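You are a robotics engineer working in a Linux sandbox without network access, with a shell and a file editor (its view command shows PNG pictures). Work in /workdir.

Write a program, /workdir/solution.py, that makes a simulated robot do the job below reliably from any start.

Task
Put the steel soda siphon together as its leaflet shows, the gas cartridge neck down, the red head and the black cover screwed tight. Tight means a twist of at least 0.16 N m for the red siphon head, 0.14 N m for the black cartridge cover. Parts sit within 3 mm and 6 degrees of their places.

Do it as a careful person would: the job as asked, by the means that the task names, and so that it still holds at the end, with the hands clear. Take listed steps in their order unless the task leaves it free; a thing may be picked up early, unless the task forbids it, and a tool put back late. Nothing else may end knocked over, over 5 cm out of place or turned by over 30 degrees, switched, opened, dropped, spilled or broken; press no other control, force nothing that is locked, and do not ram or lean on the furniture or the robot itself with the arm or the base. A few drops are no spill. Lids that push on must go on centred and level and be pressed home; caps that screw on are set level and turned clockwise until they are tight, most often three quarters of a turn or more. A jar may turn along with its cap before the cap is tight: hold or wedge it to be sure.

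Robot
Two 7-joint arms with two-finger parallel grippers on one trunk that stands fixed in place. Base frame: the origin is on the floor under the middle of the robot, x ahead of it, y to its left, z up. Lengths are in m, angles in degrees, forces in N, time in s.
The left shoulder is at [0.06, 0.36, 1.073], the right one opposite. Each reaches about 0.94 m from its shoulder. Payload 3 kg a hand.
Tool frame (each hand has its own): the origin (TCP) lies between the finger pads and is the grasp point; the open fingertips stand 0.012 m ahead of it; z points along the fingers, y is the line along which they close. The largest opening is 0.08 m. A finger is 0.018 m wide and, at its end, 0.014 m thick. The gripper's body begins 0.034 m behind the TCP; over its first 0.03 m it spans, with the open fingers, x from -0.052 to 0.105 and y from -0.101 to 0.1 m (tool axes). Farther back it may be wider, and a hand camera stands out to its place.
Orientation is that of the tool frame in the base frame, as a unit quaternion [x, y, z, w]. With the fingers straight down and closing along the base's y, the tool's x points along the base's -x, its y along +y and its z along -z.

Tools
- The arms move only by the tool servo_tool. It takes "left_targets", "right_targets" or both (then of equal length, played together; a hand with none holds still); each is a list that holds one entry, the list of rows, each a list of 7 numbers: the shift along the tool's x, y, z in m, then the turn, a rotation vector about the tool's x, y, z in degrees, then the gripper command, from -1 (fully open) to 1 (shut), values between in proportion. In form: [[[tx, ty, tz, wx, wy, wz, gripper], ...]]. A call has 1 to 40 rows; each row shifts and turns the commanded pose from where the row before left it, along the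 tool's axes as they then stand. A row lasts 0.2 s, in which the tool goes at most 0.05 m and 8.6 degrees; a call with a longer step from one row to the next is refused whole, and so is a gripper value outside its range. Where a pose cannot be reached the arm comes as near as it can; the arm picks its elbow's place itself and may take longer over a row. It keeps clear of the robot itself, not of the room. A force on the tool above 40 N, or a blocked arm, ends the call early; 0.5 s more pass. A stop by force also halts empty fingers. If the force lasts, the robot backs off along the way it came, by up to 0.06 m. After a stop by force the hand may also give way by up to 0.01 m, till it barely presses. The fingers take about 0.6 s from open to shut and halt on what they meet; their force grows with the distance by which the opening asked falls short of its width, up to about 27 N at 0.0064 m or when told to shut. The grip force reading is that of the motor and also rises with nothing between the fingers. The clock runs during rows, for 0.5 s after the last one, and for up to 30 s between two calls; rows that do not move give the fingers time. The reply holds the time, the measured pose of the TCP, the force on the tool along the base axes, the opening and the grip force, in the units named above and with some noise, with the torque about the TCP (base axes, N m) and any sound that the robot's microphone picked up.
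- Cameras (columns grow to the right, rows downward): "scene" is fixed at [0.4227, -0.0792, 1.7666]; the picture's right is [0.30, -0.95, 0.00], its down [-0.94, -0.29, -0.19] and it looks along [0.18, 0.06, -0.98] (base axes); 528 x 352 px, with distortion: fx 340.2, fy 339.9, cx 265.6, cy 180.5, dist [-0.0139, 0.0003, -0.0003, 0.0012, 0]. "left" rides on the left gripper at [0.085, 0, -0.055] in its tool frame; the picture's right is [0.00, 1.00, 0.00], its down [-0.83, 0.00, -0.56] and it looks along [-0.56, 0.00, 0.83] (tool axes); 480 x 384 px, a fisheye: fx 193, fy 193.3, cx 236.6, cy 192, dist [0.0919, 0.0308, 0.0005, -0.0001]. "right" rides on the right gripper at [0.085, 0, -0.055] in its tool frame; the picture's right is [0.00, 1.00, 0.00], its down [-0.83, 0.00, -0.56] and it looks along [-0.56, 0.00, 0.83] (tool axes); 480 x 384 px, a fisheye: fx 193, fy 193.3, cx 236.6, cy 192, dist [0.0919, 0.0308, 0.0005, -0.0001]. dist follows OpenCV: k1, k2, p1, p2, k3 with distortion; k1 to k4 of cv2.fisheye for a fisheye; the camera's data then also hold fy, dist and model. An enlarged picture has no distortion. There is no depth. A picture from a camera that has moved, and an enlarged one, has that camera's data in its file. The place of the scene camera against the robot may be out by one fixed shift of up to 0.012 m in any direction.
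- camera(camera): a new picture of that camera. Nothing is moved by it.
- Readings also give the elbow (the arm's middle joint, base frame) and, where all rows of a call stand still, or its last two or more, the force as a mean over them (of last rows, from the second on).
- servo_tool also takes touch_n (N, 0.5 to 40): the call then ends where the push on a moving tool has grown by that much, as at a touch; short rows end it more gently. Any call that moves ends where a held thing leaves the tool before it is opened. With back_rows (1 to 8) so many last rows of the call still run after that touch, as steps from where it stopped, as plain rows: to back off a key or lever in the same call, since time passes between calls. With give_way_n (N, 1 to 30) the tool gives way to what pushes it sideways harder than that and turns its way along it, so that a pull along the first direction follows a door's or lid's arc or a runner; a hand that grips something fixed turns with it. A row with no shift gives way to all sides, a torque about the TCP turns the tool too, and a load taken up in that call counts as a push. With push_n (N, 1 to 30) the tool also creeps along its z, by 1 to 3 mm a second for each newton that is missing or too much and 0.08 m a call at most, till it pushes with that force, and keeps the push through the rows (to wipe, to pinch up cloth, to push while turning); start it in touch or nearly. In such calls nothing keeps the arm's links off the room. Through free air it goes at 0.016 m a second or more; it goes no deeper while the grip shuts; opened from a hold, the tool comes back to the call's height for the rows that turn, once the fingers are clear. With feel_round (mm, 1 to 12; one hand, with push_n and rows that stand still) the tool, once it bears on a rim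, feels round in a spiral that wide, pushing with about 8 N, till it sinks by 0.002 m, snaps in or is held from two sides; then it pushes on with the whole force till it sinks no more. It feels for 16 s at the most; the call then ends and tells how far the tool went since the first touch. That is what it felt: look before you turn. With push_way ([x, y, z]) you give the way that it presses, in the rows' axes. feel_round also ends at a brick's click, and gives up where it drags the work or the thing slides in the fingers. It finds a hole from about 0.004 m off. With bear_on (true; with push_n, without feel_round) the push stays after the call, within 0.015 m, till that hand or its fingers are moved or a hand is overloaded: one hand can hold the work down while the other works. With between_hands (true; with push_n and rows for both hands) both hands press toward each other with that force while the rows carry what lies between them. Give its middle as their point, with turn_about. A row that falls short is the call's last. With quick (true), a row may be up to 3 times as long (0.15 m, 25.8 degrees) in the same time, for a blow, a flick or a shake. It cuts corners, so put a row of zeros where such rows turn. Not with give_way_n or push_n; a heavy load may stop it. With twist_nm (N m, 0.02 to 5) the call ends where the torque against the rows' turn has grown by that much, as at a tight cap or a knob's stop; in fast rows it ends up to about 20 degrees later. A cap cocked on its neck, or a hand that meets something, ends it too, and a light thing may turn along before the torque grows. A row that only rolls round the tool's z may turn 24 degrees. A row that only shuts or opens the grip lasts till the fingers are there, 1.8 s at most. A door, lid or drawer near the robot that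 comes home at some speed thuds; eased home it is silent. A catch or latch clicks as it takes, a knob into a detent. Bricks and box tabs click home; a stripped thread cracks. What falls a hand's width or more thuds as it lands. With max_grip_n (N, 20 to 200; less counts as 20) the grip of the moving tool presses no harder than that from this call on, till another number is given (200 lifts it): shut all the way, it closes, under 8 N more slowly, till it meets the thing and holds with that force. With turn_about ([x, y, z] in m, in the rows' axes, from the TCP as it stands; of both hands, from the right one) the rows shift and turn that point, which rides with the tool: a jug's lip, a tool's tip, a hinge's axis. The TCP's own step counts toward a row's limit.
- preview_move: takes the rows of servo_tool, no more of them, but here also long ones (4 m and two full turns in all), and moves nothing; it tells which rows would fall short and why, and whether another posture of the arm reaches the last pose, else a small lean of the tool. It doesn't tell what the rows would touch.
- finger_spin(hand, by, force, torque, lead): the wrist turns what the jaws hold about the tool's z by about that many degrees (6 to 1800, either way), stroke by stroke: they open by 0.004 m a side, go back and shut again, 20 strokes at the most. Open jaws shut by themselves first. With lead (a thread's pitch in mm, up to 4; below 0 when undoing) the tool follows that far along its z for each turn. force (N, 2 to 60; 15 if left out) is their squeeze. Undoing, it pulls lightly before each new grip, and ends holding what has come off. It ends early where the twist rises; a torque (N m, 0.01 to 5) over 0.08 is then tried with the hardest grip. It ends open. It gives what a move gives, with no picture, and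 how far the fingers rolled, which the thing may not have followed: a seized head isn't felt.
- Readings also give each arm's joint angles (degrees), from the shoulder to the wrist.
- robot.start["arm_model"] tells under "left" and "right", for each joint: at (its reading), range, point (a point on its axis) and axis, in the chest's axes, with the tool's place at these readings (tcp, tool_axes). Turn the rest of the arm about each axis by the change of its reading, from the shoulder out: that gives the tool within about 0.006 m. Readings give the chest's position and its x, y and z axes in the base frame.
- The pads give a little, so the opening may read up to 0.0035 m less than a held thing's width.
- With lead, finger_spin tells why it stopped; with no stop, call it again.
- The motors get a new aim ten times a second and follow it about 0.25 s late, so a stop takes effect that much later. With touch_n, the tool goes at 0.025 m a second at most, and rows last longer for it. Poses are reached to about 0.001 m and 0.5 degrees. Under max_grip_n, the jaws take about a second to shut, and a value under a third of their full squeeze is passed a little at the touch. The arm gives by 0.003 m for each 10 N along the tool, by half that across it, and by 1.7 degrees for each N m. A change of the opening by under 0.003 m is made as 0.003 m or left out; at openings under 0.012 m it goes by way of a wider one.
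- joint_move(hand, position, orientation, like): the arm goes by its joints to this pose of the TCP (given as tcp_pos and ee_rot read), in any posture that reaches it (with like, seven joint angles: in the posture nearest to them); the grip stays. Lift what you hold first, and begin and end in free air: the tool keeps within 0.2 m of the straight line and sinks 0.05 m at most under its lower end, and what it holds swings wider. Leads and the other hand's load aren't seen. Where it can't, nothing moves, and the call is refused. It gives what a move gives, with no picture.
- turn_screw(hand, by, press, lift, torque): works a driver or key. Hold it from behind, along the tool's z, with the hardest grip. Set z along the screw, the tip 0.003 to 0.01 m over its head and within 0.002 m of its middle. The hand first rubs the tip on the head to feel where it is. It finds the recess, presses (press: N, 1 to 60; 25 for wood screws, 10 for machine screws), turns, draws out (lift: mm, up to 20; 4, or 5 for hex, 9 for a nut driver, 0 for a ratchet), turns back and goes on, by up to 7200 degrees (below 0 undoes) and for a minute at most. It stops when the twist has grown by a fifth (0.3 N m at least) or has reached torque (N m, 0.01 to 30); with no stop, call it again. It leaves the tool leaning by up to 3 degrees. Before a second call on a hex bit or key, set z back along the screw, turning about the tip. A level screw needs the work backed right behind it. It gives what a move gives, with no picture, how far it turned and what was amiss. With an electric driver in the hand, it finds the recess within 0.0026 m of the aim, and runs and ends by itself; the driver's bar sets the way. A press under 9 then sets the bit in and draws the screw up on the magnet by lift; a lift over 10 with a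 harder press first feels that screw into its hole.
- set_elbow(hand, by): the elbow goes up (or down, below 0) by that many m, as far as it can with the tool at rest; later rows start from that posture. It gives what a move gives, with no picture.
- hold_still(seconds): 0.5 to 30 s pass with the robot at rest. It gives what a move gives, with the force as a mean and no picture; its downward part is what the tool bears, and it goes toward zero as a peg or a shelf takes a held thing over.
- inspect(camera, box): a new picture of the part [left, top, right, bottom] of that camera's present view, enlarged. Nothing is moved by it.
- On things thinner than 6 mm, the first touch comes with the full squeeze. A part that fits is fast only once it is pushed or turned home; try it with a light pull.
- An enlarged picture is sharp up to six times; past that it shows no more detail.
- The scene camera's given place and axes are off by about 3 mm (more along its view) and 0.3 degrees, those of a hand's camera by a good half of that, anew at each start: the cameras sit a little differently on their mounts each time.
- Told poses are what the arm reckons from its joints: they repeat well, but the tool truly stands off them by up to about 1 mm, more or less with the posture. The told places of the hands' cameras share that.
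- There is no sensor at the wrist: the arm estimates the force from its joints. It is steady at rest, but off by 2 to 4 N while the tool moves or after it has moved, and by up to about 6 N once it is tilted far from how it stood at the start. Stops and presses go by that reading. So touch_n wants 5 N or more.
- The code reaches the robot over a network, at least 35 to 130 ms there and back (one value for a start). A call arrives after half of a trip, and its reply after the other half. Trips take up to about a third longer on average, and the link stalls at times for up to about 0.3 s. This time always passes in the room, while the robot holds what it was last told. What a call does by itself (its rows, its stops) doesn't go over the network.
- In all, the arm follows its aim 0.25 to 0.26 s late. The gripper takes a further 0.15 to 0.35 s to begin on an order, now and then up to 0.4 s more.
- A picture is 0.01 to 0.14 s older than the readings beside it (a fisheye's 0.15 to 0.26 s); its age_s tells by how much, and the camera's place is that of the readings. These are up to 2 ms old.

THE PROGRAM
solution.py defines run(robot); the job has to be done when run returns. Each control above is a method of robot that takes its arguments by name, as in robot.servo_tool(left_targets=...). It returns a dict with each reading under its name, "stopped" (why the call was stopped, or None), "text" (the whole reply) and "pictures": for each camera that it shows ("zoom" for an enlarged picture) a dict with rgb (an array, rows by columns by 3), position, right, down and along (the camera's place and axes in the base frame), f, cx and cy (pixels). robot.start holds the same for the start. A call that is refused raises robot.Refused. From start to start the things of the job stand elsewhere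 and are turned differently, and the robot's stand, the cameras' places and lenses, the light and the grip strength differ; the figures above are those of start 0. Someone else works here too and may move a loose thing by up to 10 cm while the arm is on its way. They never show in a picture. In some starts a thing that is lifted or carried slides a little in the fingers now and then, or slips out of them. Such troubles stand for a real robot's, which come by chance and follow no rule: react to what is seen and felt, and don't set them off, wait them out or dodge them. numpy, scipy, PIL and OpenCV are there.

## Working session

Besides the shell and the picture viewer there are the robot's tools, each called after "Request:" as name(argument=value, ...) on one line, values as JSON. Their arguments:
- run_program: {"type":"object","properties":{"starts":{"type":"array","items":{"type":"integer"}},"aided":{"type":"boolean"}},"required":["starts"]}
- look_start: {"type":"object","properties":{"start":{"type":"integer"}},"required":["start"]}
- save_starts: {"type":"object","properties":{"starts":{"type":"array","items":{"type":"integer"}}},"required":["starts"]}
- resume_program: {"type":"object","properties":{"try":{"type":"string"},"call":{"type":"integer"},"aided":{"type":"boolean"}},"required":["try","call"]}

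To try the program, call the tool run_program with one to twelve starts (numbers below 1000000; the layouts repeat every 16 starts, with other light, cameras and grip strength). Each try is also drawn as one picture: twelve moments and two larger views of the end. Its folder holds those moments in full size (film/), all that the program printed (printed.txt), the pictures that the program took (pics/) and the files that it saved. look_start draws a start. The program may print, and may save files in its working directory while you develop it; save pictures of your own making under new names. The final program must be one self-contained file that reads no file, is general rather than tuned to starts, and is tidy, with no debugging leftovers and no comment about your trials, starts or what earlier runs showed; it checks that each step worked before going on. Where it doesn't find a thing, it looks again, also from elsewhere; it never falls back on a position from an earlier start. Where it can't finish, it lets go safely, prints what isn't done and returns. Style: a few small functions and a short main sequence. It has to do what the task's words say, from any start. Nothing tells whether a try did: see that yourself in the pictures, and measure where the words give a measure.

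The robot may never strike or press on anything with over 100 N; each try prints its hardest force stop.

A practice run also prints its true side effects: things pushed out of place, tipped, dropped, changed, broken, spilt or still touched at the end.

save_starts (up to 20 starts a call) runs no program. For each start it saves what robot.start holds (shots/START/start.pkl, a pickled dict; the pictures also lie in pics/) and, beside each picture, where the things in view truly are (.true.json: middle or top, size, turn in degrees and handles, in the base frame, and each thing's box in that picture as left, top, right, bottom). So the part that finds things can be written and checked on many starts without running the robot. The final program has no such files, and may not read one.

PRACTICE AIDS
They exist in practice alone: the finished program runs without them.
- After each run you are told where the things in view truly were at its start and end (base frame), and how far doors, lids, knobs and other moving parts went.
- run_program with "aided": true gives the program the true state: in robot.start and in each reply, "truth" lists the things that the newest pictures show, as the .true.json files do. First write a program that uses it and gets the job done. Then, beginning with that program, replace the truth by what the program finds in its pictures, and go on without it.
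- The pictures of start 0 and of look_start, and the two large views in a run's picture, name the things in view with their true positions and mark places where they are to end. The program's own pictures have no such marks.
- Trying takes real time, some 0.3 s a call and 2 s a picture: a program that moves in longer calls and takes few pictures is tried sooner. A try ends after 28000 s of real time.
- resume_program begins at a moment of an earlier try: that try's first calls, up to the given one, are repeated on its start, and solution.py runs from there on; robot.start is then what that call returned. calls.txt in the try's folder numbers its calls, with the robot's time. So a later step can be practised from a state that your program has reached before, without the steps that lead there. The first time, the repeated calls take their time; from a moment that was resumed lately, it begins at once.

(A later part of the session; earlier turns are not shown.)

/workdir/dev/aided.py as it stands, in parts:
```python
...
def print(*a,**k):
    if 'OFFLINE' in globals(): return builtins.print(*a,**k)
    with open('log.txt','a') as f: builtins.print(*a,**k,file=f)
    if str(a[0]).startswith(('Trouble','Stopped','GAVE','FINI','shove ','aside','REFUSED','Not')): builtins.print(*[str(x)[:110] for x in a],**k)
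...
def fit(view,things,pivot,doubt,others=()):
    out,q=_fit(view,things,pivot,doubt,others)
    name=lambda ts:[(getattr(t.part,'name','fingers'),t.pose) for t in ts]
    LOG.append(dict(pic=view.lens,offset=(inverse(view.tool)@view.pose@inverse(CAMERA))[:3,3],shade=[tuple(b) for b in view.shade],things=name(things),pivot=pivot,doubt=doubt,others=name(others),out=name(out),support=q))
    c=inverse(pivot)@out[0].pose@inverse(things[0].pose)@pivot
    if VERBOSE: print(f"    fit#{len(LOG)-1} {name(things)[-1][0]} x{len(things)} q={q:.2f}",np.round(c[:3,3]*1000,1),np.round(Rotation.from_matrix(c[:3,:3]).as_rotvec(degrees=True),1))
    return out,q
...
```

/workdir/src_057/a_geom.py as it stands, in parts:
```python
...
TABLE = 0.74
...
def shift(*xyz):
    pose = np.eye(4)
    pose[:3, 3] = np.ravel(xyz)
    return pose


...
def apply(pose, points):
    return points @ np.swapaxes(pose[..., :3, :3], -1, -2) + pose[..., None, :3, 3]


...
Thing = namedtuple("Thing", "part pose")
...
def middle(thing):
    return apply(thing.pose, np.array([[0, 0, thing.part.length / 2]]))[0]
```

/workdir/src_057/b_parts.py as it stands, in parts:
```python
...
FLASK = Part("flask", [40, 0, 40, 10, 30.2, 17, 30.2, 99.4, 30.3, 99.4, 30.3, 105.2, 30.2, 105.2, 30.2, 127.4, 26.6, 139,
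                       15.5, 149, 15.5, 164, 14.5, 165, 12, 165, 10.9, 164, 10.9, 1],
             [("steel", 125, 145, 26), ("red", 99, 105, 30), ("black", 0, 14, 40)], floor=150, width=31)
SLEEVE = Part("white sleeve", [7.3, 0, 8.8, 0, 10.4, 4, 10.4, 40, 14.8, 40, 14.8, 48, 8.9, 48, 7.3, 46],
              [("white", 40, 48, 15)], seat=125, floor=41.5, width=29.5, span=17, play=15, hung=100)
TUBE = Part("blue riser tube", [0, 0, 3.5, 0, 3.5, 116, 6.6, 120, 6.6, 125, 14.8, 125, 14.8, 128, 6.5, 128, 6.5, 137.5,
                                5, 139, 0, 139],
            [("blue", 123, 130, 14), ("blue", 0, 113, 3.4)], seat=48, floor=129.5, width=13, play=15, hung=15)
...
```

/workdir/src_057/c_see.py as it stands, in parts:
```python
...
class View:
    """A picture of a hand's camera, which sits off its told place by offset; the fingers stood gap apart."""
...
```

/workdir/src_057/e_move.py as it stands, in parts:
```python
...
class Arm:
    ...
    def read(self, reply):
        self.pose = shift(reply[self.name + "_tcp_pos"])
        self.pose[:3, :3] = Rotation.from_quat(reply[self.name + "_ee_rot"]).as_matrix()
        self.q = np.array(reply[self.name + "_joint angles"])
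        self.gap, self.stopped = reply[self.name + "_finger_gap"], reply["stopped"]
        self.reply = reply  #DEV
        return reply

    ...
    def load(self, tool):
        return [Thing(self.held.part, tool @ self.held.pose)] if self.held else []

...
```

```bash
cd /workdir; cat src/b_parts.py src/e_move.py src/i_main.py; cut -c1-170 runs/057_start116/calls.txt | sed -n 1,5p
```

```text
# ---------------------------------------------------------------- the parts

class Part:
    """A round part. Its frame has the origin in the middle of its lower end, z up its axis."""

    def __init__(self, name, profile, marks, seat=0, floor=0, width=0, span=0, play=0, hung=0, drop=0, tight=0.0):
        self.name = name
        self.marks = [(colour, rod(*np.array(sizes) / 1000)) for colour, *sizes in marks]   # its coloured stretches
        self.hung = hung / 1000      # height of its lower end over the table, in the tube holder
        self.seat = seat / 1000      # height of its place over the flask's foot
        self.floor = floor / 1000    # the fingers stay above this height on the part
        self.drop = drop / 1000      # held so, it has to be let go this far over its place
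        self.width = width / 1000    # what the jaws then hold
        self.span = span / 1000      # the opening with which the fingertips press on its top
        self.play = play / 1000      # how far over its place it may rest before it is pressed or screwed home
        self.tight = tight           # the twist that it is screwed on with
        self.profile = np.reshape(profile, (-1, 2)) / 1000   # (radius, height), anticlockwise round the section
        self.radius, self.length = self.profile.max(0)
        walls = [(max(r0, r1), z1) for (r0, z0), (r1, z1) in zip(self.profile, self.profile[1:]) if z1 > z0]
        self.hull = [rod(0, z, r) for r, z in walls if not any(wide >= r and high > z for wide, high in walls)]
        section = cv2.fillPoly(np.zeros((1700, 420), np.uint8), [np.int32(self.profile * 1e4).round() + 5], 1)
        section[:, :7] = section[:, 7:8]
        self.section = cv2.erode(section, np.ones((5, 5), np.uint8)) > 0

    def contains(self, points):
        column = np.clip(np.hypot(points[..., 0], points[..., 1]) * 1e4 + 5.5, 0, 419).astype(int)
        return self.section[np.clip(points[..., 2] * 1e4 + 5.5, 0, 1699).astype(int), column]

    def spheres(self):
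        return np.array([[0, 0, z, rod.radius] for rod in self.hull for z in np.linspace(
            0.3 * rod.radius, 2 * rod.half[2] - 0.3 * rod.radius, int(2 * rod.half[2] / rod.radius) + 1)])

    def stances(self):
        """The poses in which it may rest with its middle over a point of the table."""
        r, z = (self.profile - [0, self.length / 2]).T
        height, tilt = min(((r * heading(t)[0] + z * heading(t)[1]).max(), t) for t in range(-10, 11))
        fallen = shift(0, 0, height) @ turn(Y, 90 + tilt) @ shift(0, 0, -self.length / 2)
        return ([shift(0, 0, z) for z in {0, self.hung}] + [shift(0, 0, self.length) @ turn(Y, 180)] * (self is SLEEVE)
                + [spin @ fallen for spin in spins(6) if self not in (FLASK, GASKET)])

    def edges(self, eye, spacing):
        """Points on the rims and outlines that face the eye, and the way each edge runs."""
        runs = np.roll(self.profile, -1, 0) - self.profile
        normals = unit(runs[:, ::-1] * [1, -1])
        far, bearing = np.hypot(*eye[:2]), np.arctan2(eye[1], eye[0])
        found = []
        for (r, z), (dr, dz), normal, before in zip(self.profile, runs, normals, np.roll(normals, 1, 0)):
            a = np.linspace(0, 2 * np.pi, max(int(2 * np.pi * r / spacing), 32 * (r > 0)), endpoint=False)
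            front = np.stack([far * np.cos(a - bearing) - r, 0 * a + eye[2] - z], 1) @ np.stack([normal, before], 1) > 0
            a = a[front.any(1) if normal @ before < 0.8 else front[:, 0] != front[:, 1]]
            found.append(np.stack([r * np.cos(a), r * np.sin(a), z + 0 * a, -np.sin(a), np.cos(a), 0 * a], 1))
            if dz > 0 and abs(graze := (r - normal[1] * (eye[2] - z) / normal[0]) / far) < 1:
                for a in bearing + np.arccos(graze) * np.array([-1, 1]):
                    start, run = np.array([[r], [dr]]) * [np.cos(a), np.sin(a), 0] + np.outer([z, dz], UP)
                    shares = np.linspace(0, 1, 2 * min(round(np.hypot(dr, dz) / spacing), 24) + 1)[1::2]
                    found.append(np.array([[*start + s * run, *unit(run)] for s in shares]).reshape(-1, 6))
        return np.hsplit(np.vstack(found), 2)


FLASK = Part("flask", [40, 0, 40, 10, 30.2, 17, 30.2, 99.4, 30.3, 99.4, 30.3, 105.2, 30.2, 105.2, 30.2, 127.4, 26.6, 139,
                       15.5, 149, 15.5, 164, 14.5, 165, 12, 165, 10.9, 164, 10.9, 1],
             [("steel", 125, 145, 26), ("red", 99, 105, 30), ("black", 0, 14, 40)], floor=150, width=31)
SLEEVE = Part("white sleeve", [7.3, 0, 8.8, 0, 10.4, 4, 10.4, 40, 14.8, 40, 14.8, 48, 8.9, 48, 7.3, 46],
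              [("white", 40, 48, 15)], seat=125, floor=41.5, width=29.5, span=17, play=15, hung=100)
TUBE = Part("blue riser tube", [0, 0, 3.5, 0, 3.5, 116, 6.6, 120, 6.6, 125, 14.8, 125, 14.8, 128, 6.5, 128, 6.5, 137.5,
                                5, 139, 0, 139],
            [("blue", 123, 130, 14), ("blue", 0, 113, 3.4)], seat=48, floor=129.5, width=13, play=15, hung=15)
GASKET = Part("gasket", [8.1, 0, 14.8, 0, 14.8, 8, 8.1, 8, 7, 7, 7, 1],
              [("black", 0, 8, 15)], seat=176, floor=1.5, width=29.5, span=17, play=12)
HEAD = Part("red head", [17.6, 0, 21, 0, 21, 39, 17.4, 42, 12.3, 42, 12.3, 63, 10.9, 64, 10.9, 42, 0, 42, 0, 31,
                         16.2, 31, 16.2, 1.4],
            [("red", 0, 42, 21), ("steel", 44, 64, 12)], seat=153, floor=44.5, width=24.5, span=17, play=11, tight=0.16)
HEAD.hull.append(rod(0, 0.039, 0.05))   # the spout and the lever
VALVE = Part("brass valve", [0, 0, 7.5, 0, 8.9, 1.6, 8.9, 32, 6.9, 32, 4.7, 28, 4.7, 16, 0, 16],
             [("brass", 0, 32, 9)], seat=195, floor=14, drop=9.5, width=18, span=12, play=15)
CARTRIDGE = Part("gas cartridge", [0, 0, 3, 0, 4.1, 1, 4.1, 17, 8.9, 28, 8.9, 57, 3, 66, 0, 66],
                 [("steel", 48, 66, 8)], seat=207.5, floor=38, width=18, play=15.5)
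COVER = Part("black cover", [13.8, 0, 16, 0, 16, 68, 15, 73.6, 7.7, 78, 0, 78, 0, 73, 12.6, 73, 12.6, 1.3],
             [("black", 0, 78, 16)], seat=205, floor=48, width=32, play=9, tight=0.14)
CAPPED = [("red", rod(0.153, 0.195, 0.021)), FLASK.marks[-1]]   # the flask's colours once the head is on
ORDER = [SLEEVE, TUBE, GASKET, HEAD, VALVE, CARTRIDGE, COVER]


class Holder:
    """The wooden stand in which the sleeve and the tube hang."""
    name, length, floor, width = "tube holder", 0.14, 0.126, 0.044
    hull = [Block(shift(0, 0, 0.006), (0.065, 0.04, 0.006)), Block(shift(0, 0, 0.07), (0.056, 0.022, 0.07))]
    marks = [("orange", hull[0]), ("orange", Block(shift(0, 0, 0.138), (0.055, 0.022, 0.002)))]

    def contains(self, points):
        return np.any([block.distance(points) == 0 for block in self.hull], 0)

    def spheres(self):
        return np.array([[x, 0, 0.04, 0.046] for x in (-0.03, 0, 0.03)])

    def stances(self):
        return spins(3)[:60]


HOLDER = Holder()


class Fingers:
    """The sharp edges of the wide open fingers, in the tool's frame."""
    length = 0.02
    LINES = np.array([[9, 49.1, -4.5, 9, 49.1, 7.5], [9, 54.2, -4.5, 9, 54.2, 7.5], [9, 41.5, 9.5, 9, 48, 9.5],
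                      [9, 41, -5.4, 9, 47, -5.4], [-9, 41, -5.4, -9, 47, -5.4]]) / 1000

    def contains(self, points):
        return np.zeros(points.shape[:-1], bool)

    def edges(self, eye, spacing):
        starts, ends = np.hsplit(np.vstack([self.LINES, self.LINES * [1, -1, 1, 1, -1, 1]]), 2)
        return np.linspace(starts, ends, 12).reshape(-1, 3), np.tile(unit(ends - starts), (12, 1))


# ---------------------------------------------------------------- one arm

class Arm:
    """One arm with its hand and camera."""

    def __init__(self, robot, name):
        self.robot, self.name = robot, name
        self.chain = Chain(robot.start["arm_model"][name], np.array(robot.start["chest position"]))
        self.lens = View(robot.start["pictures"][name])
        self.grip, self.held, self.offset = -1.0, None, np.zeros(3)
        self.other = None
        self.read(robot.start)
        rest = frame((0.42, -0.44 * self.chain.inward, 1.14), -UP, -X)
        self.rest = self.chain.solve(rest[None], self.q[None], 30, 0.4)[0][0]

    def read(self, reply):
        self.pose = shift(reply[self.name + "_tcp_pos"])
        self.pose[:3, :3] = Rotation.from_quat(reply[self.name + "_ee_rot"]).as_matrix()
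        self.q = np.array(reply[self.name + "_joint angles"])
        self.gap, self.stopped = reply[self.name + "_finger_gap"], reply["stopped"]
        self.reply = reply  #DEV
        return reply

    def away_from(self, q):
        return np.abs(self.chain.links(q[None])[2][0] - self.pose).max() > 0.03

    def spheres(self):
        return hand_spheres(self.gap, self.held)

    def blocks(self, q):
        """This arm in posture q, as an obstacle to the other."""
        hand = Block(self.chain.links(q[None])[2][0] @ shift(0, 0, -0.06), (0, 0, 0.075), 0.115)
        return [hand] + [Block(shift(s[:3]), (0, 0, s[3]), s[3]) for s in self.chain.spheres(q[None])[0]]

    def servo(self, rows, **options):
        rows = [[*map(float, row), self.grip] for row in rows]
        for first in range(0, len(rows), 40):
            reply = self.read(self.robot.servo_tool(**{self.name + "_targets": [rows[first:first + 40]]}, **options))
            if self.stopped:
                break
        return reply

    def move(self, *goals, speed=0.1, **options):
        """Goes through the goal poses in straight lines."""
        rows = []
        for start, goal in zip((self.pose, *goals), goals):
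            step = inverse(start) @ goal
            twist = Rotation.from_matrix(step[:3, :3]).as_rotvec(degrees=True)
            n = int(max(np.linalg.norm(step[:3, 3]) / (0.2 * speed), np.linalg.norm(twist) / 7)) + 1
            rows += [[*step[:3, 3] @ turn(twist, k / n)[:3, :3] / n, *twist / n] for k in range(n)]
        self.servo(rows, **options)
        if self.stopped and not options:
            raise Trouble(self.stopped)

    def jaws(self, gap, **options):
        self.grip = float(np.clip(1 - gap / 0.04, -1, 1))
        self.servo([[0] * 6], **options)

    def travel(self, q, room):
        """Goes by the joints to the posture q, round everything in the room; with a load, in short slow legs."""
        stops = [self.q, *self.chain.route(self.q, q, self.spheres(), room)]
        for a, b in zip(stops, stops[1:]):
            far = length(self.chain.links(np.linspace(a, b, 20))[2][:, :3, 3]) if self.held else 0
            legs = np.linspace(a, b, int(max(np.abs(b - a).max() / 60, far / 0.04)) + 2)
            for start, end in zip(legs, legs[1:]):
                poses = self.chain.links(np.linspace(start, end, 13)[1:])[2]
                try:
                    self.read(self.robot.joint_move(
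                        hand=self.name, position=poses[-1, :3, 3].tolist(), like=end.tolist(),
                        orientation=Rotation.from_matrix(poses[-1, :3, :3]).as_quat().tolist()))
                except self.robot.Refused:
                    print("REFUSED", start.round(), end.round(), poses[-1, :3, 3])  #DEV
                    self.move(*poses)
                if self.stopped:
                    raise Trouble(self.stopped)

    def look(self, points, margin=0.012):
        """An enlarged picture of the points and what is near them."""
        self.read(self.robot.hold_still(seconds=0.5))
        near = points[:, None] + margin * np.vstack([np.eye(3), -np.eye(3)])
        pixels = self.lens.project(apply(self.lens.tool @ inverse(self.pose), near.reshape(-1, 3)))
        middle = np.clip((pixels.min(0) + pixels.max(0)) / 2, 30, (450, 354))
        half = np.clip(np.ptp(pixels, axis=0).max() / 2, 25, 125)
        box = np.clip([middle - half, middle + half], 0, (480, 384)).astype(int).ravel().tolist()
        return View(self.robot.inspect(camera=self.name, box=box)["pictures"]["zoom"], self.offset, self.gap)

    def spans(self, width):
        return min(0.6 * width, width - 0.0045) < self.gap < width + 0.003

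    def load(self, tool):
        return [Thing(self.held.part, tool @ self.held.pose)] if self.held else []

    def aligned(self, goal):
        """The tool pose nearest to the present one that has the held part's axis and lower end at the goal."""
        now = self.pose @ self.held.pose
        return frame(goal[:3, 3], goal[:3, 2], now[:3, 0]) @ inverse(self.held.pose)

    def push(self, force):
        self.servo([[0] * 6] * 8, push_n=force)

    def spare_turn(self):
        """How far the wrist may still turn, clockwise and anticlockwise."""
        spare = np.array([self.chain.high[6] - self.q[6], self.q[6] - self.chain.low[6]])
        return spare if self.chain.axes[6] @ self.chain.tool[:3, 2] > 0 else spare[::-1]

    def calibrate(self):
        """Finds how the camera sits on the hand from a picture of the open fingers."""
        view = self.look(apply(self.pose, Fingers().edges(None, None)[0]), 0.005)
        view.shade = []
        (fingers,), support = fit(view, [Thing(Fingers(), view.tool)], view.tool, (2, 2, 2, 0.01, 0.01, 0.01))
        if support > 0.4:
            self.offset -= (inverse(view.tool) @ fingers.pose)[:3, 3]
        print("calibrated", self.name, self.offset * 1000, round(support, 2))  #DEV


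def run(robot):
    job = Job(robot)
    try:
        job.persist(job.prepare)
        while job.to_do:
            job.persist(job.mount)
            job.persist(job.put_back)
            finished(job, job.world.mounted[-1])  #DEV
    except Trouble as trouble:
        print("Stopped:", trouble)
    job.leave()
    for part in job.to_do:
        print(f"Not done: the {part.name} is not in its place")
    if np.linalg.norm(job.world.borrowed) > 0.045:
        print("Not done: the tube holder is not back in its place")
1 1.1 s hold_still
2 1.2 s inspect
3 2.3 s hold_still
4 2.4 s inspect
5 4.0 s joint_move
```

```bash
cd /workdir; sed -n 95,260p runs/057_start116/calls.txt | awk '{printf "%s|", $0} END {print ""}' | cut -c1-6000; ls runs/057_start116/pics | grep png | tr '\n' ' '
```

```text
95 138.9 s hold_still|96 139.0 s inspect|97 140.5 s servo_tool|98 141.7 s servo_tool|99 142.8 s hold_still|100 142.9 s inspect|101 144.4 s servo_tool|102 147.9 s servo_tool|103 149.1 s servo_tool|104 150.9 s servo_tool|105 151.9 s joint_move|106 152.8 s servo_tool|107 153.6 s servo_tool|108 154.6 s hold_still|109 154.7 s inspect|110 156.4 s servo_tool|111 157.6 s servo_tool|112 159.2 s servo_tool|113 161.4 s servo_tool|114 163.6 s servo_tool|115 164.8 s servo_tool|116 166.0 s servo_tool|117 167.2 s servo_tool|118 180.0 s joint_move|119 182.6 s joint_move|120 184.4 s joint_move|121 186.3 s servo_tool|122 187.2 s servo_tool|123 188.2 s hold_still|124 188.3 s inspect|125 191.8 s servo_tool|126 193.0 s servo_tool|127 194.2 s servo_tool|128 198.0 s servo_tool|129 199.1 s hold_still|130 199.1 s inspect|131 200.6 s joint_move|132 201.5 s joint_move|133 202.4 s joint_move|134 203.5 s joint_move|135 204.5 s joint_move|136 205.6 s joint_move|137 207.2 s joint_move|138 208.3 s joint_move|139 209.3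 s joint_move|140 211.1 s servo_tool|141 212.1 s hold_still|142 212.2 s inspect|143 213.2 s servo_tool|144 214.6 s servo_tool|145 215.7 s hold_still|146 215.8 s inspect|147 217.2 s servo_tool|148 220.2 s servo_tool|149 223.2 s servo_tool|150 225.0 s servo_tool|151 226.2 s servo_tool|152 228.2 s servo_tool|153 230.3 s joint_move|154 232.4 s joint_move|155 234.4 s joint_move|156 235.6 s servo_tool|157 236.4 s servo_tool|158 237.5 s hold_still|159 237.6 s inspect|160 238.8 s hold_still|161 238.9 s inspect|162 240.9 s servo_tool|163 244.1 s servo_tool|164 245.7 s servo_tool|165 246.8 s hold_still|166 247.9 s hold_still|167 249.3 s servo_tool|168 251.5 s servo_tool|169 253.7 s joint_move|170 255.8 s joint_move|171 257.9 s joint_move|172 259.5 s servo_tool|173 260.6 s hold_still|174 260.6 s camera|175 262.9 s joint_move|176 265.1 s joint_move|177 266.7 s servo_tool|178 267.8 s hold_still|179 267.9 s camera|180 270.1 s joint_move|181 272.2 s joint_move|182 273.0 s servo_tool|183 274.1 s hold_still|184 274.2 s camera|185 276.3 s joint_move|186 278.4 s joint_move|187 279.2 s servo_tool|188 280.2 s hold_still|189 280.3 s camera|190 282.5 s hold_still|191 282.6 s inspect|192 283.7 s hold_still|193 283.8 s inspect|194 286.1 s hold_still|195 286.2 s inspect|196 287.3 s hold_still|197 287.4 s inspect|198 289.2 s hold_still|199 289.3 s inspect|200 290.4 s hold_still|201 290.5 s inspect|202 292.2 s hold_still|203 292.3 s inspect|204 294.4 s joint_move|205 296.5 s joint_move|206 297.6 s hold_still|207 297.7 s inspect|208 299.1 s hold_still|209 299.1 s inspect|210 300.2 s hold_still|211 300.3 s inspect|212 301.8 s hold_still|213 301.9 s inspect|214 303.0 s hold_still|215 303.1 s inspect|216 305.3 s joint_move|217 307.0 s joint_move|218 308.8 s joint_move|219 310.1 s joint_move|220 311.5 s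 servo_tool|221 312.3 s servo_tool|222 313.4 s hold_still|223 313.5 s inspect|224 314.7 s hold_still|225 314.8 s inspect|226 316.9 s servo_tool|227 320.3 s servo_tool|228 321.5 s servo_tool|229 322.6 s hold_still|230 323.7 s hold_still|231 324.9 s servo_tool|232 327.1 s servo_tool|233 329.2 s joint_move|234 331.4 s joint_move|235 333.2 s servo_tool|236 334.2 s hold_still|237 334.3 s camera|238 336.2 s joint_move|239 337.0 s servo_tool|240 338.1 s hold_still|241 338.2 s camera|242 340.1 s joint_move|243 342.0 s joint_move|244 342.8 s servo_tool|245 343.9 s hold_still|246 343.9 s camera|247 345.8 s joint_move|248 347.5 s joint_move|249 348.3 s servo_tool|250 349.4 s hold_still|251 349.5 s camera|252 352.4 s joint_move|253 354.2 s joint_move|254 355.3 s hold_still|255 355.4 s inspect|256 356.5 s hold_still|257 356.6 s inspect|258 357.9 s hold_still|259 358.0 s inspect|260 359.1 s hold_still|
000_left.png 000_right.png 000_scene.png 002_zoom.png 004_zoom.png 009_left.png 013_right.png 021_left.png 028_right.png 030_zoom.png 033_zoom.png 035_zoom.png 037_zoom.png 039_zoom.png 042_zoom.png 044_zoom.png 046_zoom.png 049_zoom.png 051_zoom.png 053_zoom.png 055_zoom.png 058_zoom.png 060_zoom.png 066_zoom.png 068_zoom.png 077_zoom.png 094_zoom.png 101_zoom.png 114_zoom.png 118_zoom.png 129_zoom.png 146_zoom.png 153_zoom.png 166_zoom.png 171_zoom.png 186_zoom.png 188_zoom.png 202_right.png 208_left.png 213_right.png 219_left.png 221_zoom.png 223_zoom.png 225_zoom.png 227_zoom.png 229_zoom.png 231_zoom.png 233_zoom.png 238_zoom.png 240_zoom.png 242_zoom.png 244_zoom.png 246_zoom.png 255_zoom.png 257_zoom.png 270_right.png 274_left.png 279_right.png 285_left.png 289_zoom.png 291_zoom.png 293_zoom.png 295_zoom.png 297_zoom.png 299_zoom.png 302_zoom.png 304_zoom.png 306_zoom.png 308_zoom.png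 310_zoom.png 312_zoom.png 314_zoom.png 316_zoom.png 324_zoom.png 326_zoom.png 341_right.png 347_left.png 352_right.png 359_left.png 361_zoom.png 363_zoom.png 365_zoom.png 367_zoom.png 369_zoom.png 371_zoom.png 373_zoom.png 375_zoom.png 377_zoom.png 379_zoom.png 381_zoom.png 383_zoom.png 390_zoom.png 392_zoom.png 405_right.png 409_left.png 415_right.png 421_left.png 423_zoom.png 425_zoom.png 428_zoom.png 430_zoom.png 432_zoom.png 434_zoom.png 436_zoom.png 438_zoom.png 440_zoom.png 442_zoom.png 444_zoom.png 446_zoom.png 448_zoom.png 453_zoom.png 461_zoom.png 463_zoom.png 476_right.png 483_left.png 488_right.png 493_left.png 495_zoom.png 497_zoom.png 499_zoom.png 501_zoom.png 503_zoom.png 505_zoom.png 507_zoom.png 512_zoom.png 514_zoom.png 516_zoom.png 518_zoom.png 520_zoom.png 527_zoom.png 529_zoom.png 542_right.png 546_left.png 551_right.png 556_left.png 560_zoom.png 562_zoom.png 564_zoom.png 569_zoom.png 571_zoom.png 573_zoom.png 575_zoom.png 577_zoom.png 579_zoom.png 583_zoom.png 585_zoom.png 587_zoom.png 589_zoom.png 591_zoom.png 598_zoom.png 600_zoom.png 612_right.png 618_left.png 623_right.png 629_left.png 632_zoom.png 634_zoom.png 636_zoom.png 638_zoom.png 640_zoom.png 642_zoom.png 644_zoom.png 646_zoom.png 648_zoom.png 650_zoom.png 652_zoom.png 654_zoom.png 661_zoom.png 663_zoom.png 
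```

```bash
cd /workdir; cat dev/mkr.sh dev/m5.py dev/aided.py
```

```text
#!/bin/bash
# mkr.sh run tag script
cd /workdir; cat src/[a-h]_*.py dev/aided.py > solution.py
python3 - "$1" "$2" >> solution.py <<'P'
import sys,pickle,glob,base64,zlib
s=pickle.load(open(glob.glob(f'/workdir/runs/{sys.argv[1]}*/states.pkl')[0],'rb'))[sys.argv[2]]
s['tag']=sys.argv[2]
print('STATE=',base64.b64encode(zlib.compress(pickle.dumps(s)))); print('call',s['n'],file=sys.stderr)
P
cat "$3" >> solution.py
_run=run
def run(robot):
    try: _run(Proxy(robot)); print('FINISHED')
    finally: dump()


# ---------------- DEV helpers
import pickle, time
np.set_printoptions(suppress=True,precision=2,linewidth=200)
NAMES={'steel siphon flask':FLASK,'white level sleeve':SLEEVE,'blue riser tube':TUBE,'siphon gasket':GASKET,'brass gas valve':VALVE,'gas cartridge':CARTRIDGE,'red siphon head':HEAD,'black cartridge cover':COVER}
def true_thing(t):
    part=NAMES[t['name']]; c=np.array(t['centre'])
    if t['tilt']<45: return Thing(part,shift(c-UP*part.length/2))
    a=heading(t['yaw']-90*(part is HEAD)); return Thing(part,frame(c-a*part.length/2,a,UP))
LOG=[]; VERBOSE=False
import builtins
def print(*a,**k):
    if 'OFFLINE' in globals(): return builtins.print(*a,**k)
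    with open('log.txt','a') as f: builtins.print(*a,**k,file=f)
    if str(a[0]).startswith(('Trouble','Stopped','GAVE','FINI','shove ','aside','REFUSED','Not')): builtins.print(*[str(x)[:110] for x in a],**k)
_fit=fit
def fit(view,things,pivot,doubt,others=()):
    out,q=_fit(view,things,pivot,doubt,others)
    name=lambda ts:[(getattr(t.part,'name','fingers'),t.pose) for t in ts]
    LOG.append(dict(pic=view.lens,offset=(inverse(view.tool)@view.pose@inverse(CAMERA))[:3,3],shade=[tuple(b) for b in view.shade],things=name(things),pivot=pivot,doubt=doubt,others=name(others),out=name(out),support=q))
    c=inverse(pivot)@out[0].pose@inverse(things[0].pose)@pivot
    if VERBOSE: print(f"    fit#{len(LOG)-1} {name(things)[-1][0]} x{len(things)} q={q:.2f}",np.round(c[:3,3]*1000,1),np.round(Rotation.from_matrix(c[:3,:3]).as_rotvec(degrees=True),1))
    return out,q
def dump(): pickle.dump(LOG,open('log.pkl','wb'))
BYNAME={p.name:p for p in [HOLDER,*NAMES.values()]}
class Proxy:
    def __init__(s,robot,start=None,n=0): s._r=robot; s.start=start or robot.start; s.Refused=robot.Refused; s.n=n; s.T={t['name']:t for t in s.start.get('truth',[])}; s.states={}
    def __getattr__(s,k):
        def call(**kw):
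            s.n+=1; r=getattr(s._r,k)(**kw); s.last=r
            if r.get('stopped') and 'torque grew' not in r['stopped'] and 'as much as was asked' not in r['stopped']: print('STOP',s.n,k,r['stopped'][:200])
            if snd:=[l for l in r['text'].split('\n') if 'sound' in l.lower() or 'heard' in l.lower()]: print('SOUND',s.n,snd[0][:150])
            s.T.update({t['name']:t for t in r.get('truth',[]) or []})
            return r
        return call
def pack(job):
    w=job.world; pk=lambda t:t and (t.part.name,t.pose,t.width); c=w.clutter
    return dict(arms=[(a.offset,a.grip,pk(a.held)) for a in job.arms],places={p.name:q for p,q in w.places.items()},mounted=[p.name for p in w.mounted],clutter=(np.packbits(c.table),np.uint8(np.round(c.heights*900))) if isinstance(c,Clutter) else None,to_do=len(job.to_do),surveys=job.surveys,high=w.high,borrowed=w.borrowed)
def unpack(job,s):
    un=lambda t:t and Hold(BYNAME[t[0]],t[1],t[2] if len(t)>2 else BYNAME[t[0]].width); w=job.world
    for a,(o,g,h) in zip(job.arms,s['arms']): a.offset,a.grip,a.held=o,g,un(h)
    w.places={BYNAME[n]:q for n,q in s['places'].items()}; w.mounted=[BYNAME[n] for n in s['mounted']]; job.surveys=s['surveys']; job.to_do=ORDER[7-s.get('to_do',7-len(s['mounted'])):]; w.high=s.get('high',0); w.borrowed=s.get('borrowed',np.zeros(3))
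    if s['clutter']:
        c=w.clutter=Clutter.__new__(Clutter); c.heights=s['clutter'][1]/900; c.table=np.unpackbits(s['clutter'][0])[:c.heights.size].reshape(c.heights.shape)>0
        c.inland=ndimage.distance_transform_edt(c.table,CELL); c.gaps=ndimage.distance_transform_edt(np.arange(0.002, 0.4, 2 * CELL) > c.heights[::2, ::2, None], 2 * CELL)
def checkpoint(job,tag):
    r=job.robot
    st=dict(r.start); st['pictures']={k:dict(p,rgb=np.zeros((1,1,3),np.uint8)) for k,p in st['pictures'].items()}
    r.states[tag]=dict(pack(job),n=r.n,start=st,T=dict(r.T))
    pickle.dump(r.states,open('states.pkl','wb')); print(f'@{tag} call {r.n}')
def restore(robot):
    import base64,zlib
    s=pickle.loads(zlib.decompress(base64.b64decode(STATE)))
    for k in ('left','right'): s['start']['pictures'][k]['rgb']=np.zeros((384,480,3),np.uint8)
    job=Job(Proxy(robot,s['start'],s['n'])); job.robot.T=s['T']; job.robot.tag=s['tag']
    r=job.robot.hold_still(seconds=0.5); unpack(job,s)
    for a in job.arms: a.read(r)
    return job
def errors(job):
    T=job.robot.T; out=''
    for n,p in NAMES.items():
        if n in T and p in job.world.places:
            t,f=true_thing(T[n]),Thing(p,job.world.places[p]); out+=f" {p.name[-5:]} {np.linalg.norm(middle(t)-middle(f))*1000:.0f}/{angle(t.pose[:3,2],f.pose[:3,2]):.0f}"
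    if 'tube holder' in T: out+=f" holder {np.linalg.norm(job.world.places[HOLDER][:2,3]-T['tube holder']['centre'][:2])*1000:.0f}"
    return out
def surveyed(job,survey):
    pickle.dump([dict(pic=v.lens,offset=(inverse(v.tool)@v.pose@inverse(CAMERA))[:3,3]) for v in survey.views],open(f'survey{job.surveys}.pkl','wb'))
    print('SURVEY errors',errors(job)); checkpoint(job,f'survey{job.surveys}')
def tell(job,*parts):
    job.robot.camera(camera='scene'); T=job.robot.T
    if T: print('   TRUE',*[f"{p.name[-6:]} {T[n]['centre']} yaw {T[n]['yaw']} tilt {T[n]['tilt']};" for n,p in NAMES.items() if p in parts and n in T])
def finished(job,part): tell(job,FLASK,part); checkpoint(job,'done '+part.name)
def backtrace(e):
    import traceback
    if not isinstance(e,Trouble): print('Trouble BUG',*[f'{f.name}:{f.lineno}' for f in traceback.extract_tb(e.__traceback__)],repr(e))
def relyaw(job,part):
    T=job.robot.T; n={p:n for n,p in NAMES.items()}
    if not part.tight or n[part] not in T: return ''
    base=T[n[FLASK if part is HEAD else HEAD]]['yaw']
    return f"REL {(T[n[part]]['yaw']-base)%360:.0f} base {base:.0f}"
```

```bash
cd /workdir; cat dev/mont.py | head -30; P=runs/057_start116/pics; python3 dev/mont.py $P/153_zoom.png $P/166_zoom.png $P/171_zoom.png $P/186_zoom.png $P/188_zoom.png $P/255_zoom.png $P/257_zoom.png $P/324_zoom.png $P/326_zoom.png $P/114_zoom.png $P/118_zoom.png $P/129_zoom.png; cat src/c_see.py
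```

```text
import sys,glob
from PIL import Image, ImageDraw
def mont(fs,out='/workdir/dev/a.png',cols=4,size=400):
    W=Image.new('RGB',(size*min(cols,len(fs)),size*((len(fs)+cols-1)//cols)))
    for i,f in enumerate(fs):
        im=Image.open(f).convert('RGB') if isinstance(f,str) else Image.fromarray(f)
        k=size/max(im.size); im=im.resize((int(im.size[0]*k),int(im.size[1]*k)),Image.LANCZOS)
        if isinstance(f,str): ImageDraw.Draw(im).text((3,3),f.split('/')[-1],fill=(255,255,0))
        W.paste(im,((i%cols)*size,(i//cols)*size))
    W.save(out)
if __name__=='__main__':
    mont(sys.argv[3:],cols=int(sys.argv[1]),size=int(sys.argv[2]))

# ---------------------------------------------------------------- seeing

CAMERA = frame((0.085, 0, -0.055), (-0.562, 0, 0.827), Y)   # in the tool's frame


class View:
    """A picture of a hand's camera, which sits off its told place by offset; the fingers stood gap apart."""

    def __init__(self, picture, offset=(0, 0, 0), gap=None, tool=None):
        self.lens, self.rgb = picture, picture["rgb"].astype(np.float32)
        told = frame(picture["position"], np.array(picture["along"]), picture["right"]) @ inverse(CAMERA)
        self.tool = told if tool is None else tool
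        self.pose = self.tool @ shift(offset) @ CAMERA
        self.eye = self.pose[:3, 3]
        self.shade = [] if gap is None else [Block(self.tool @ shift(0, 0, -0.073), (0.023, 0.104, 0.04))] + [
            Block(self.tool @ shift(0, side * (gap / 2 + y), z), half) for side in (1, -1)
            for y, z, half in ((0.007, 0.003, (0.0095, 0.0075, 0.009)), (0.025, -0.02, (0.011, 0.017, 0.015)))]

    def project(self, points):
        x, y, z = np.moveaxis((points - self.eye) @ self.pose[:3, :3], -1, 0)
        if self.lens.get("model") == "fisheye":
            off = np.hypot(x, y) + 1e-9
            a = np.arctan2(off, z)
            scale = a * np.polyval([*self.lens["dist"][::-1], 1], a * a) / off
        else:
            scale = 1 / np.maximum(z, 1e-6)
        return np.stack([self.lens["cx"] + self.lens["f"] * scale * x,
                         self.lens["cy"] + self.lens.get("fy", self.lens["f"]) * scale * y], -1)

    def blank(self, mask, things):
        for block in hull(things, 0.005):
            cv2.fillConvexPoly(mask, cv2.convexHull(np.int32(self.project(block.corners()).round())), 0)

    def hidden(self, points, things):
        """Which points lie outside the picture, or behind the hand or one of the things."""
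        pixels = self.project(points)
        out = ((pixels < 4) | (pixels > np.array(self.rgb.shape[1::-1]) - 5)).any(1)
        rays = self.eye - points
        for thing in things:
            size = 0.02 + 0.55 * thing.part.length
            nearest = np.maximum(np.linalg.norm(points - middle(thing), axis=1, keepdims=True) - size, 0.0005)
            passed = points[:, None] + unit(rays)[:, None] * (nearest + 2 * size * np.linspace(0, 1, 90) ** 2)[..., None]
            out |= thing.part.contains(apply(inverse(thing.pose), passed)).any(1)
        for block in self.shade:
            start, way = apply(inverse(block.pose), points), rays @ block.pose[:3, :3] + 1e-12
            ends = (np.multiply.outer([-1, 1], block.half)[:, None] - start) / way
            out |= np.maximum(ends.min(0).max(1), 0) < np.minimum(ends.max(0).min(1), 1)
        return out


def sample(image, pixels):
    maps = pixels.astype(np.float32).reshape(len(pixels), -1, 2)
    return cv2.remap(image, maps, None, cv2.INTER_LINEAR).reshape(*pixels.shape[:-1], -1)


def edge_scan(view, thing, solids, pivot, reach):
    """Edge strength across each visible edge of the thing, and how a small move about the pivot shifts that edge."""
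    part, pose = thing
    points, runs = part.edges(apply(inverse(pose), view.eye[None])[0], 0.0012)
    points, runs = apply(pose, points), runs @ pose[:3, :3].T
    seen = ~view.hidden(points, solids)
    points, runs = points[seen], runs[seen]
    if not seen.any():
        return np.zeros((0, 2 * SCAN + 1)), np.zeros((0, 6))
    pixels = view.project(points)
    along = unit(view.project(points + 1e-5 * runs) - pixels)
    across = along[:, ::-1] * [1, -1]
    step = max(0.6, max(reach / SCAN, 0.00007) * view.lens["f"] / np.linalg.norm(points[0] - view.eye))
    image = cv2.GaussianBlur(np.sqrt(view.rgb + 10), None, max(0.9, 0.7 * step))
    grid = (pixels[:, None, None] + across[:, None, None] * step * np.arange(-SCAN - 2, SCAN + 3)[:, None, None]
            + along[:, None, None] * np.linspace(-3, 3, 5)[:, None])
    strips = sample(image, grid).mean(2)
    slope = np.linalg.norm(strips[:, 2:] - strips[:, :-2], axis=2) / min(step, 1.5)
    peaks = (slope[:, 1:-1] >= slope[:, :-2]) & (slope[:, 1:-1] > slope[:, 2:])
    peaks &= ((grid[:, 2:-2, 2] > 3) & (grid[:, 2:-2, 2] < np.array(view.rgb.shape[1::-1]) - 4)).all(-1)
    axes = pivot[:3, :3].T
    moves = [*axes[:, None], *np.cross(axes[:, None], points - pivot[:3, 3])]
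    shifts = np.stack([np.sum((view.project(points + 1e-5 * m) - pixels) * across, 1) for m in moves], 1)
    return peaks * slope[:, 1:-1] ** 2 / (slope[:, 1:-1] ** 2 + EDGE ** 2), shifts / (1e-5 * step)


SCAN, EDGE = 36, 0.25


def fit(view, things, pivot, doubt, others=()):
    """Moves things as one about the pivot frame, by about doubt (mm and degrees), till their edges meet the picture's.

    Returns the things and the share of their edges that the picture bears out.
    """
    doubt = np.array(doubt) * np.repeat([0.001, np.pi / 180], 3)
    moved, rng = np.zeros(6), np.random.default_rng(0)
    offsets = np.arange(-SCAN, SCAN + 1.0)
    reach = 2.5 * doubt[:3].max() + doubt[3:].max() * things[0].part.length
    for narrow, starts in ((1, 150), (0.4, 40), (0.12, 1), (0, 1)):
        scans = [edge_scan(view, thing, [*things, *others], pivot, narrow * reach) for thing in things]
        edges, shifts = (np.vstack(arrays) for arrays in zip(*scans))
        if len(edges) < 25:
            return things, 0.0
        shifts = shifts * doubt
        moves = rng.normal(size=(starts, 6)) * narrow * (np.arange(starts) > 0)[:, None]
        for blur in (5, 3, 2, 1.3)[2 * (starts == 1):]:
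            kernel = np.exp(-0.5 * ((offsets[:, None] - offsets) / blur) ** 2)
            mass, moment = edges @ kernel, (edges * offsets) @ kernel
            for _ in range(5):
                at = np.arange(len(edges)), np.clip(moves @ shifts.T + SCAN + 0.5, 0, 2 * SCAN).astype(int)
                weight = np.minimum(mass[at], 1) / (4 * blur ** 2)
                normal = np.einsum("kn,ni,nj->kij", weight, shifts, shifts, optimize=True) + np.eye(6)
                pull = (weight * moment[at] / (mass[at] + 1e-9)) @ shifts - moved
                moves = np.linalg.solve(normal, pull[..., None])[..., 0]
        support = np.minimum(mass[at], 1).mean(1)
        best = np.argmax(support - 0.004 * np.sum((moves + moved) ** 2, 1))
        moved += moves[best]
        step = moves[best] * doubt
        change = pivot @ shift(step[:3]) @ turn(step[3:], 180 / np.pi) @ inverse(pivot)
        things, pivot = [Thing(part, change @ pose) for part, pose in things], pivot @ shift(step[:3])
    return things, support[best]Traceback (most recent call last):
  File "/workdir/dev/mont.py", line 12, in <module>
    mont(sys.argv[3:],cols=int(sys.argv[1]),size=int(sys.argv[2]))
                           ~~~^^^^^^^^^^^^^
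ValueError: invalid literal for int() with base 10: 'runs/057_start116/pics/153_zoom.png'
```

```bash
cd /workdir; P=runs/057_start116/pics; python3 dev/mont.py 4 340 $P/153_zoom.png $P/166_zoom.png $P/171_zoom.png $P/186_zoom.png $P/188_zoom.png $P/255_zoom.png $P/257_zoom.png $P/324_zoom.png $P/326_zoom.png $P/114_zoom.png $P/118_zoom.png $P/129_zoom.png; ls $P | head; cat $P/186_zoom.json
```

```text
000_left.json
000_left.png
000_right.json
000_right.png
000_scene.json
000_scene.png
002_zoom.json
002_zoom.png
004_zoom.json
004_zoom.png
{"position": [0.5763, -0.327, 1.062], "right": [-0.8667, 0.4989, -0.0034], "down": [0.4104, 0.7167, 0.5639], "along": [0.2837, 0.4873, -0.8259], "f": 1317.9, "cx": 233.3, "cy": 292.5, "age_s": 0.214}
```

View /workdir/dev/a.png

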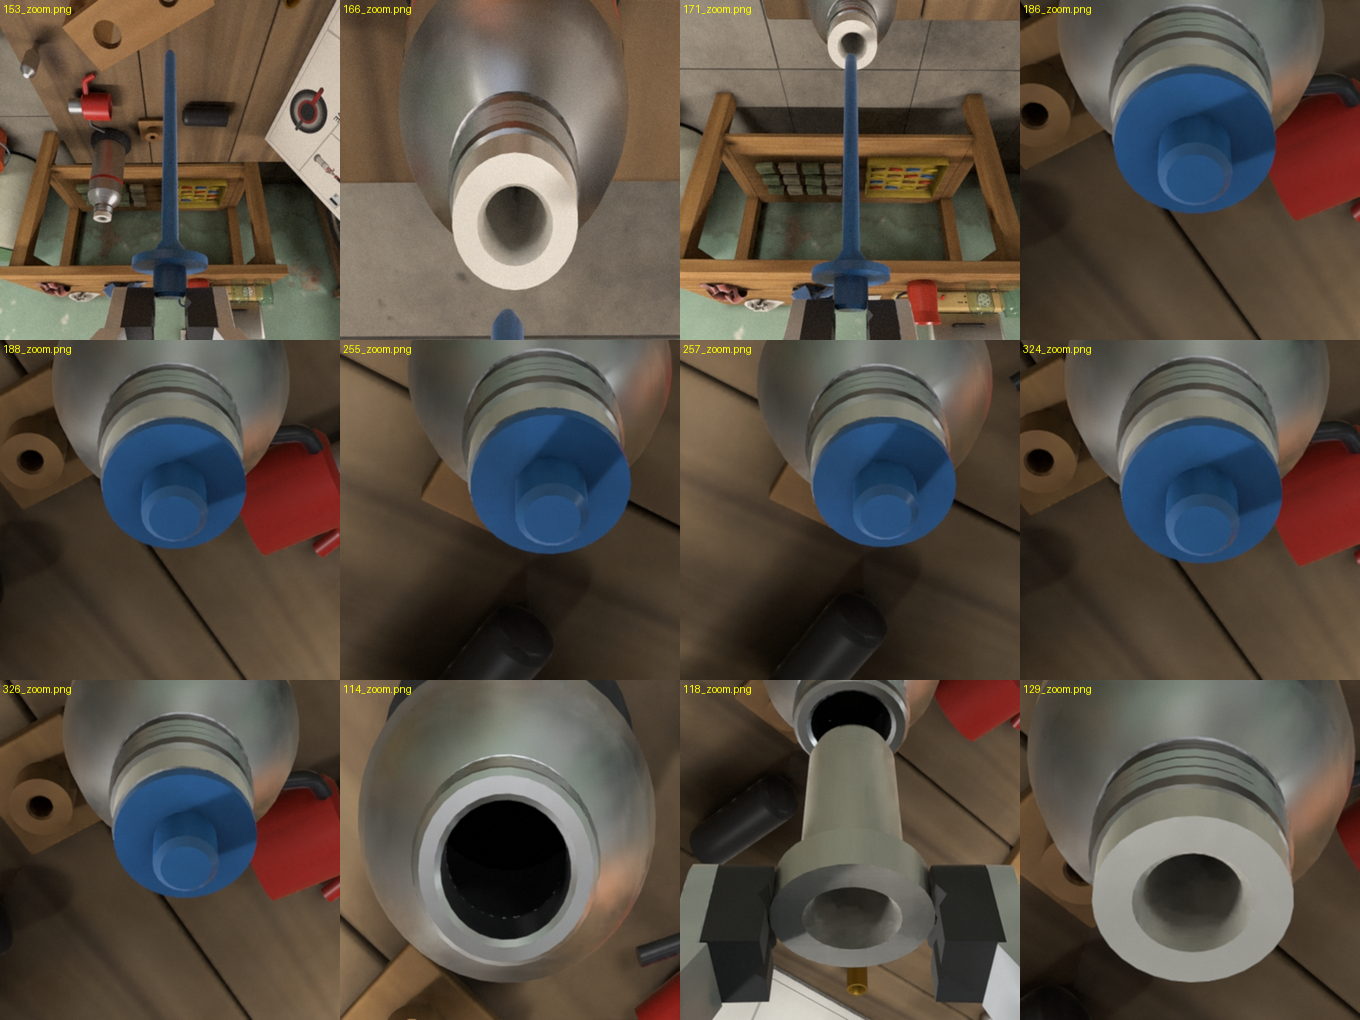

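```bash
cd /workdir/dev; head -20 t42.py; cat > t60.py <<'E'
import json,glob
OFFLINE=True
src=''.join(open(f).read() for f in sorted(glob.glob('/workdir/src/[a-h]_*.py')))+open('/workdir/dev/aided.py').read()
exec(src)
from PIL import Image
def pic(p):
    d=json.load(open(p+'.json')); d['rgb']=np.array(Image.open(p+'.png').convert('RGB')); return d
P='/workdir/runs/057_start116/pics/'
for n in ('186','255','324'):
    v=View(pic(P+n+'_zoom'),gap=0.031)
    print(n,'tool',v.tool[:3,3]*1000)
    for high in (0,0.003,0.006,0.009,0.012):
        fl=shift(0.618,-0.253,TABLE)
        t=Thing(TUBE,fl@shift(0,0,TUBE.seat+high))
        (s,),q=fit(v,[t],shift(middle(t)),(4,4,2.5,0.7,0.7,0.01),[Thing(FLASK,fl),Thing(SLEEVE,fl@shift(0,0,SLEEVE.seat))])
        print('  ',high,round(q,2),(apply(s.pose,np.array([[0,0,.139]]))[0]-[0.618,-0.253,TABLE+.187])*1000)
E
python3 t60.py
```

```text
# whole-job plan on the surveys of real runs
from t31 import *
for a in sys.argv[1:]:
    f=sorted(glob.glob(f'/workdir/runs/*_start{a}/survey1.pkl'))[-1][:-12]; job,s=load(f); w=job.world; log=[]; t=time.time()
    inl=lambda:f"<{float(lookup(w.clutter.inland,w.places[FLASK][:3,3][None])[0])*100:.0f}|{float(w.awkward(w.places[FLASK][:3,3])):.1f}>"
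    shv(w,FLASK,True,log); log.append(inl())
    for part in ORDER:
        log.append(part.name[-4:]+':')
        if w.awkward(w.places[FLASK][:3,3])>2.5 and shv(w,FLASK,True,log): log.append(inl())
        if not fetch(w,part,log): log.append('FAIL')
        w.places.pop(part,0); w.mounted.append(part)
        if not w.visits(w.arms,[(0,grasp(part,0)._replace(part=None))],Thing(part,shift(part.drop*UP)@w.seat(part).pose),w.things(part)): log.append('NOVER')
    print(a,f'L{int(a)%16}',*log,f'{time.time()-t:.0f}s',flush=True)
186 tool [ 618.92 -253.32 1007.18]
   0 0.82 [ 0.77  2.16 -1.44]
   0.003 0.82 [ 0.75  2.14 -1.38]
   0.006 0.82 [ 0.74  2.11 -1.34]
   0.009 0.82 [ 0.73  2.1  -1.31]
   0.012 0.82 [ 0.73  2.09 -1.31]
255 tool [ 620.83 -256.81 1006.83]
   0 0.78 [ 1.19  2.12 -1.5 ]
   0.003 0.78 [ 1.17  2.12 -1.47]
   0.006 0.78 [ 1.16  2.11 -1.45]
   0.009 0.78 [ 1.13  2.09 -1.38]
   0.012 0.79 [ 1.13  2.08 -1.38]
324 tool [ 618.52 -255.09 1006.76]
   0 0.82 [ 0.84  2.51 -1.69]
   0.003 0.82 [ 0.83  2.48 -1.64]
   0.006 0.81 [ 0.82  2.46 -1.6 ]
   0.009 0.82 [ 0.81  2.43 -1.53]
   0.012 0.82 [ 0.8   2.43 -1.52]
```

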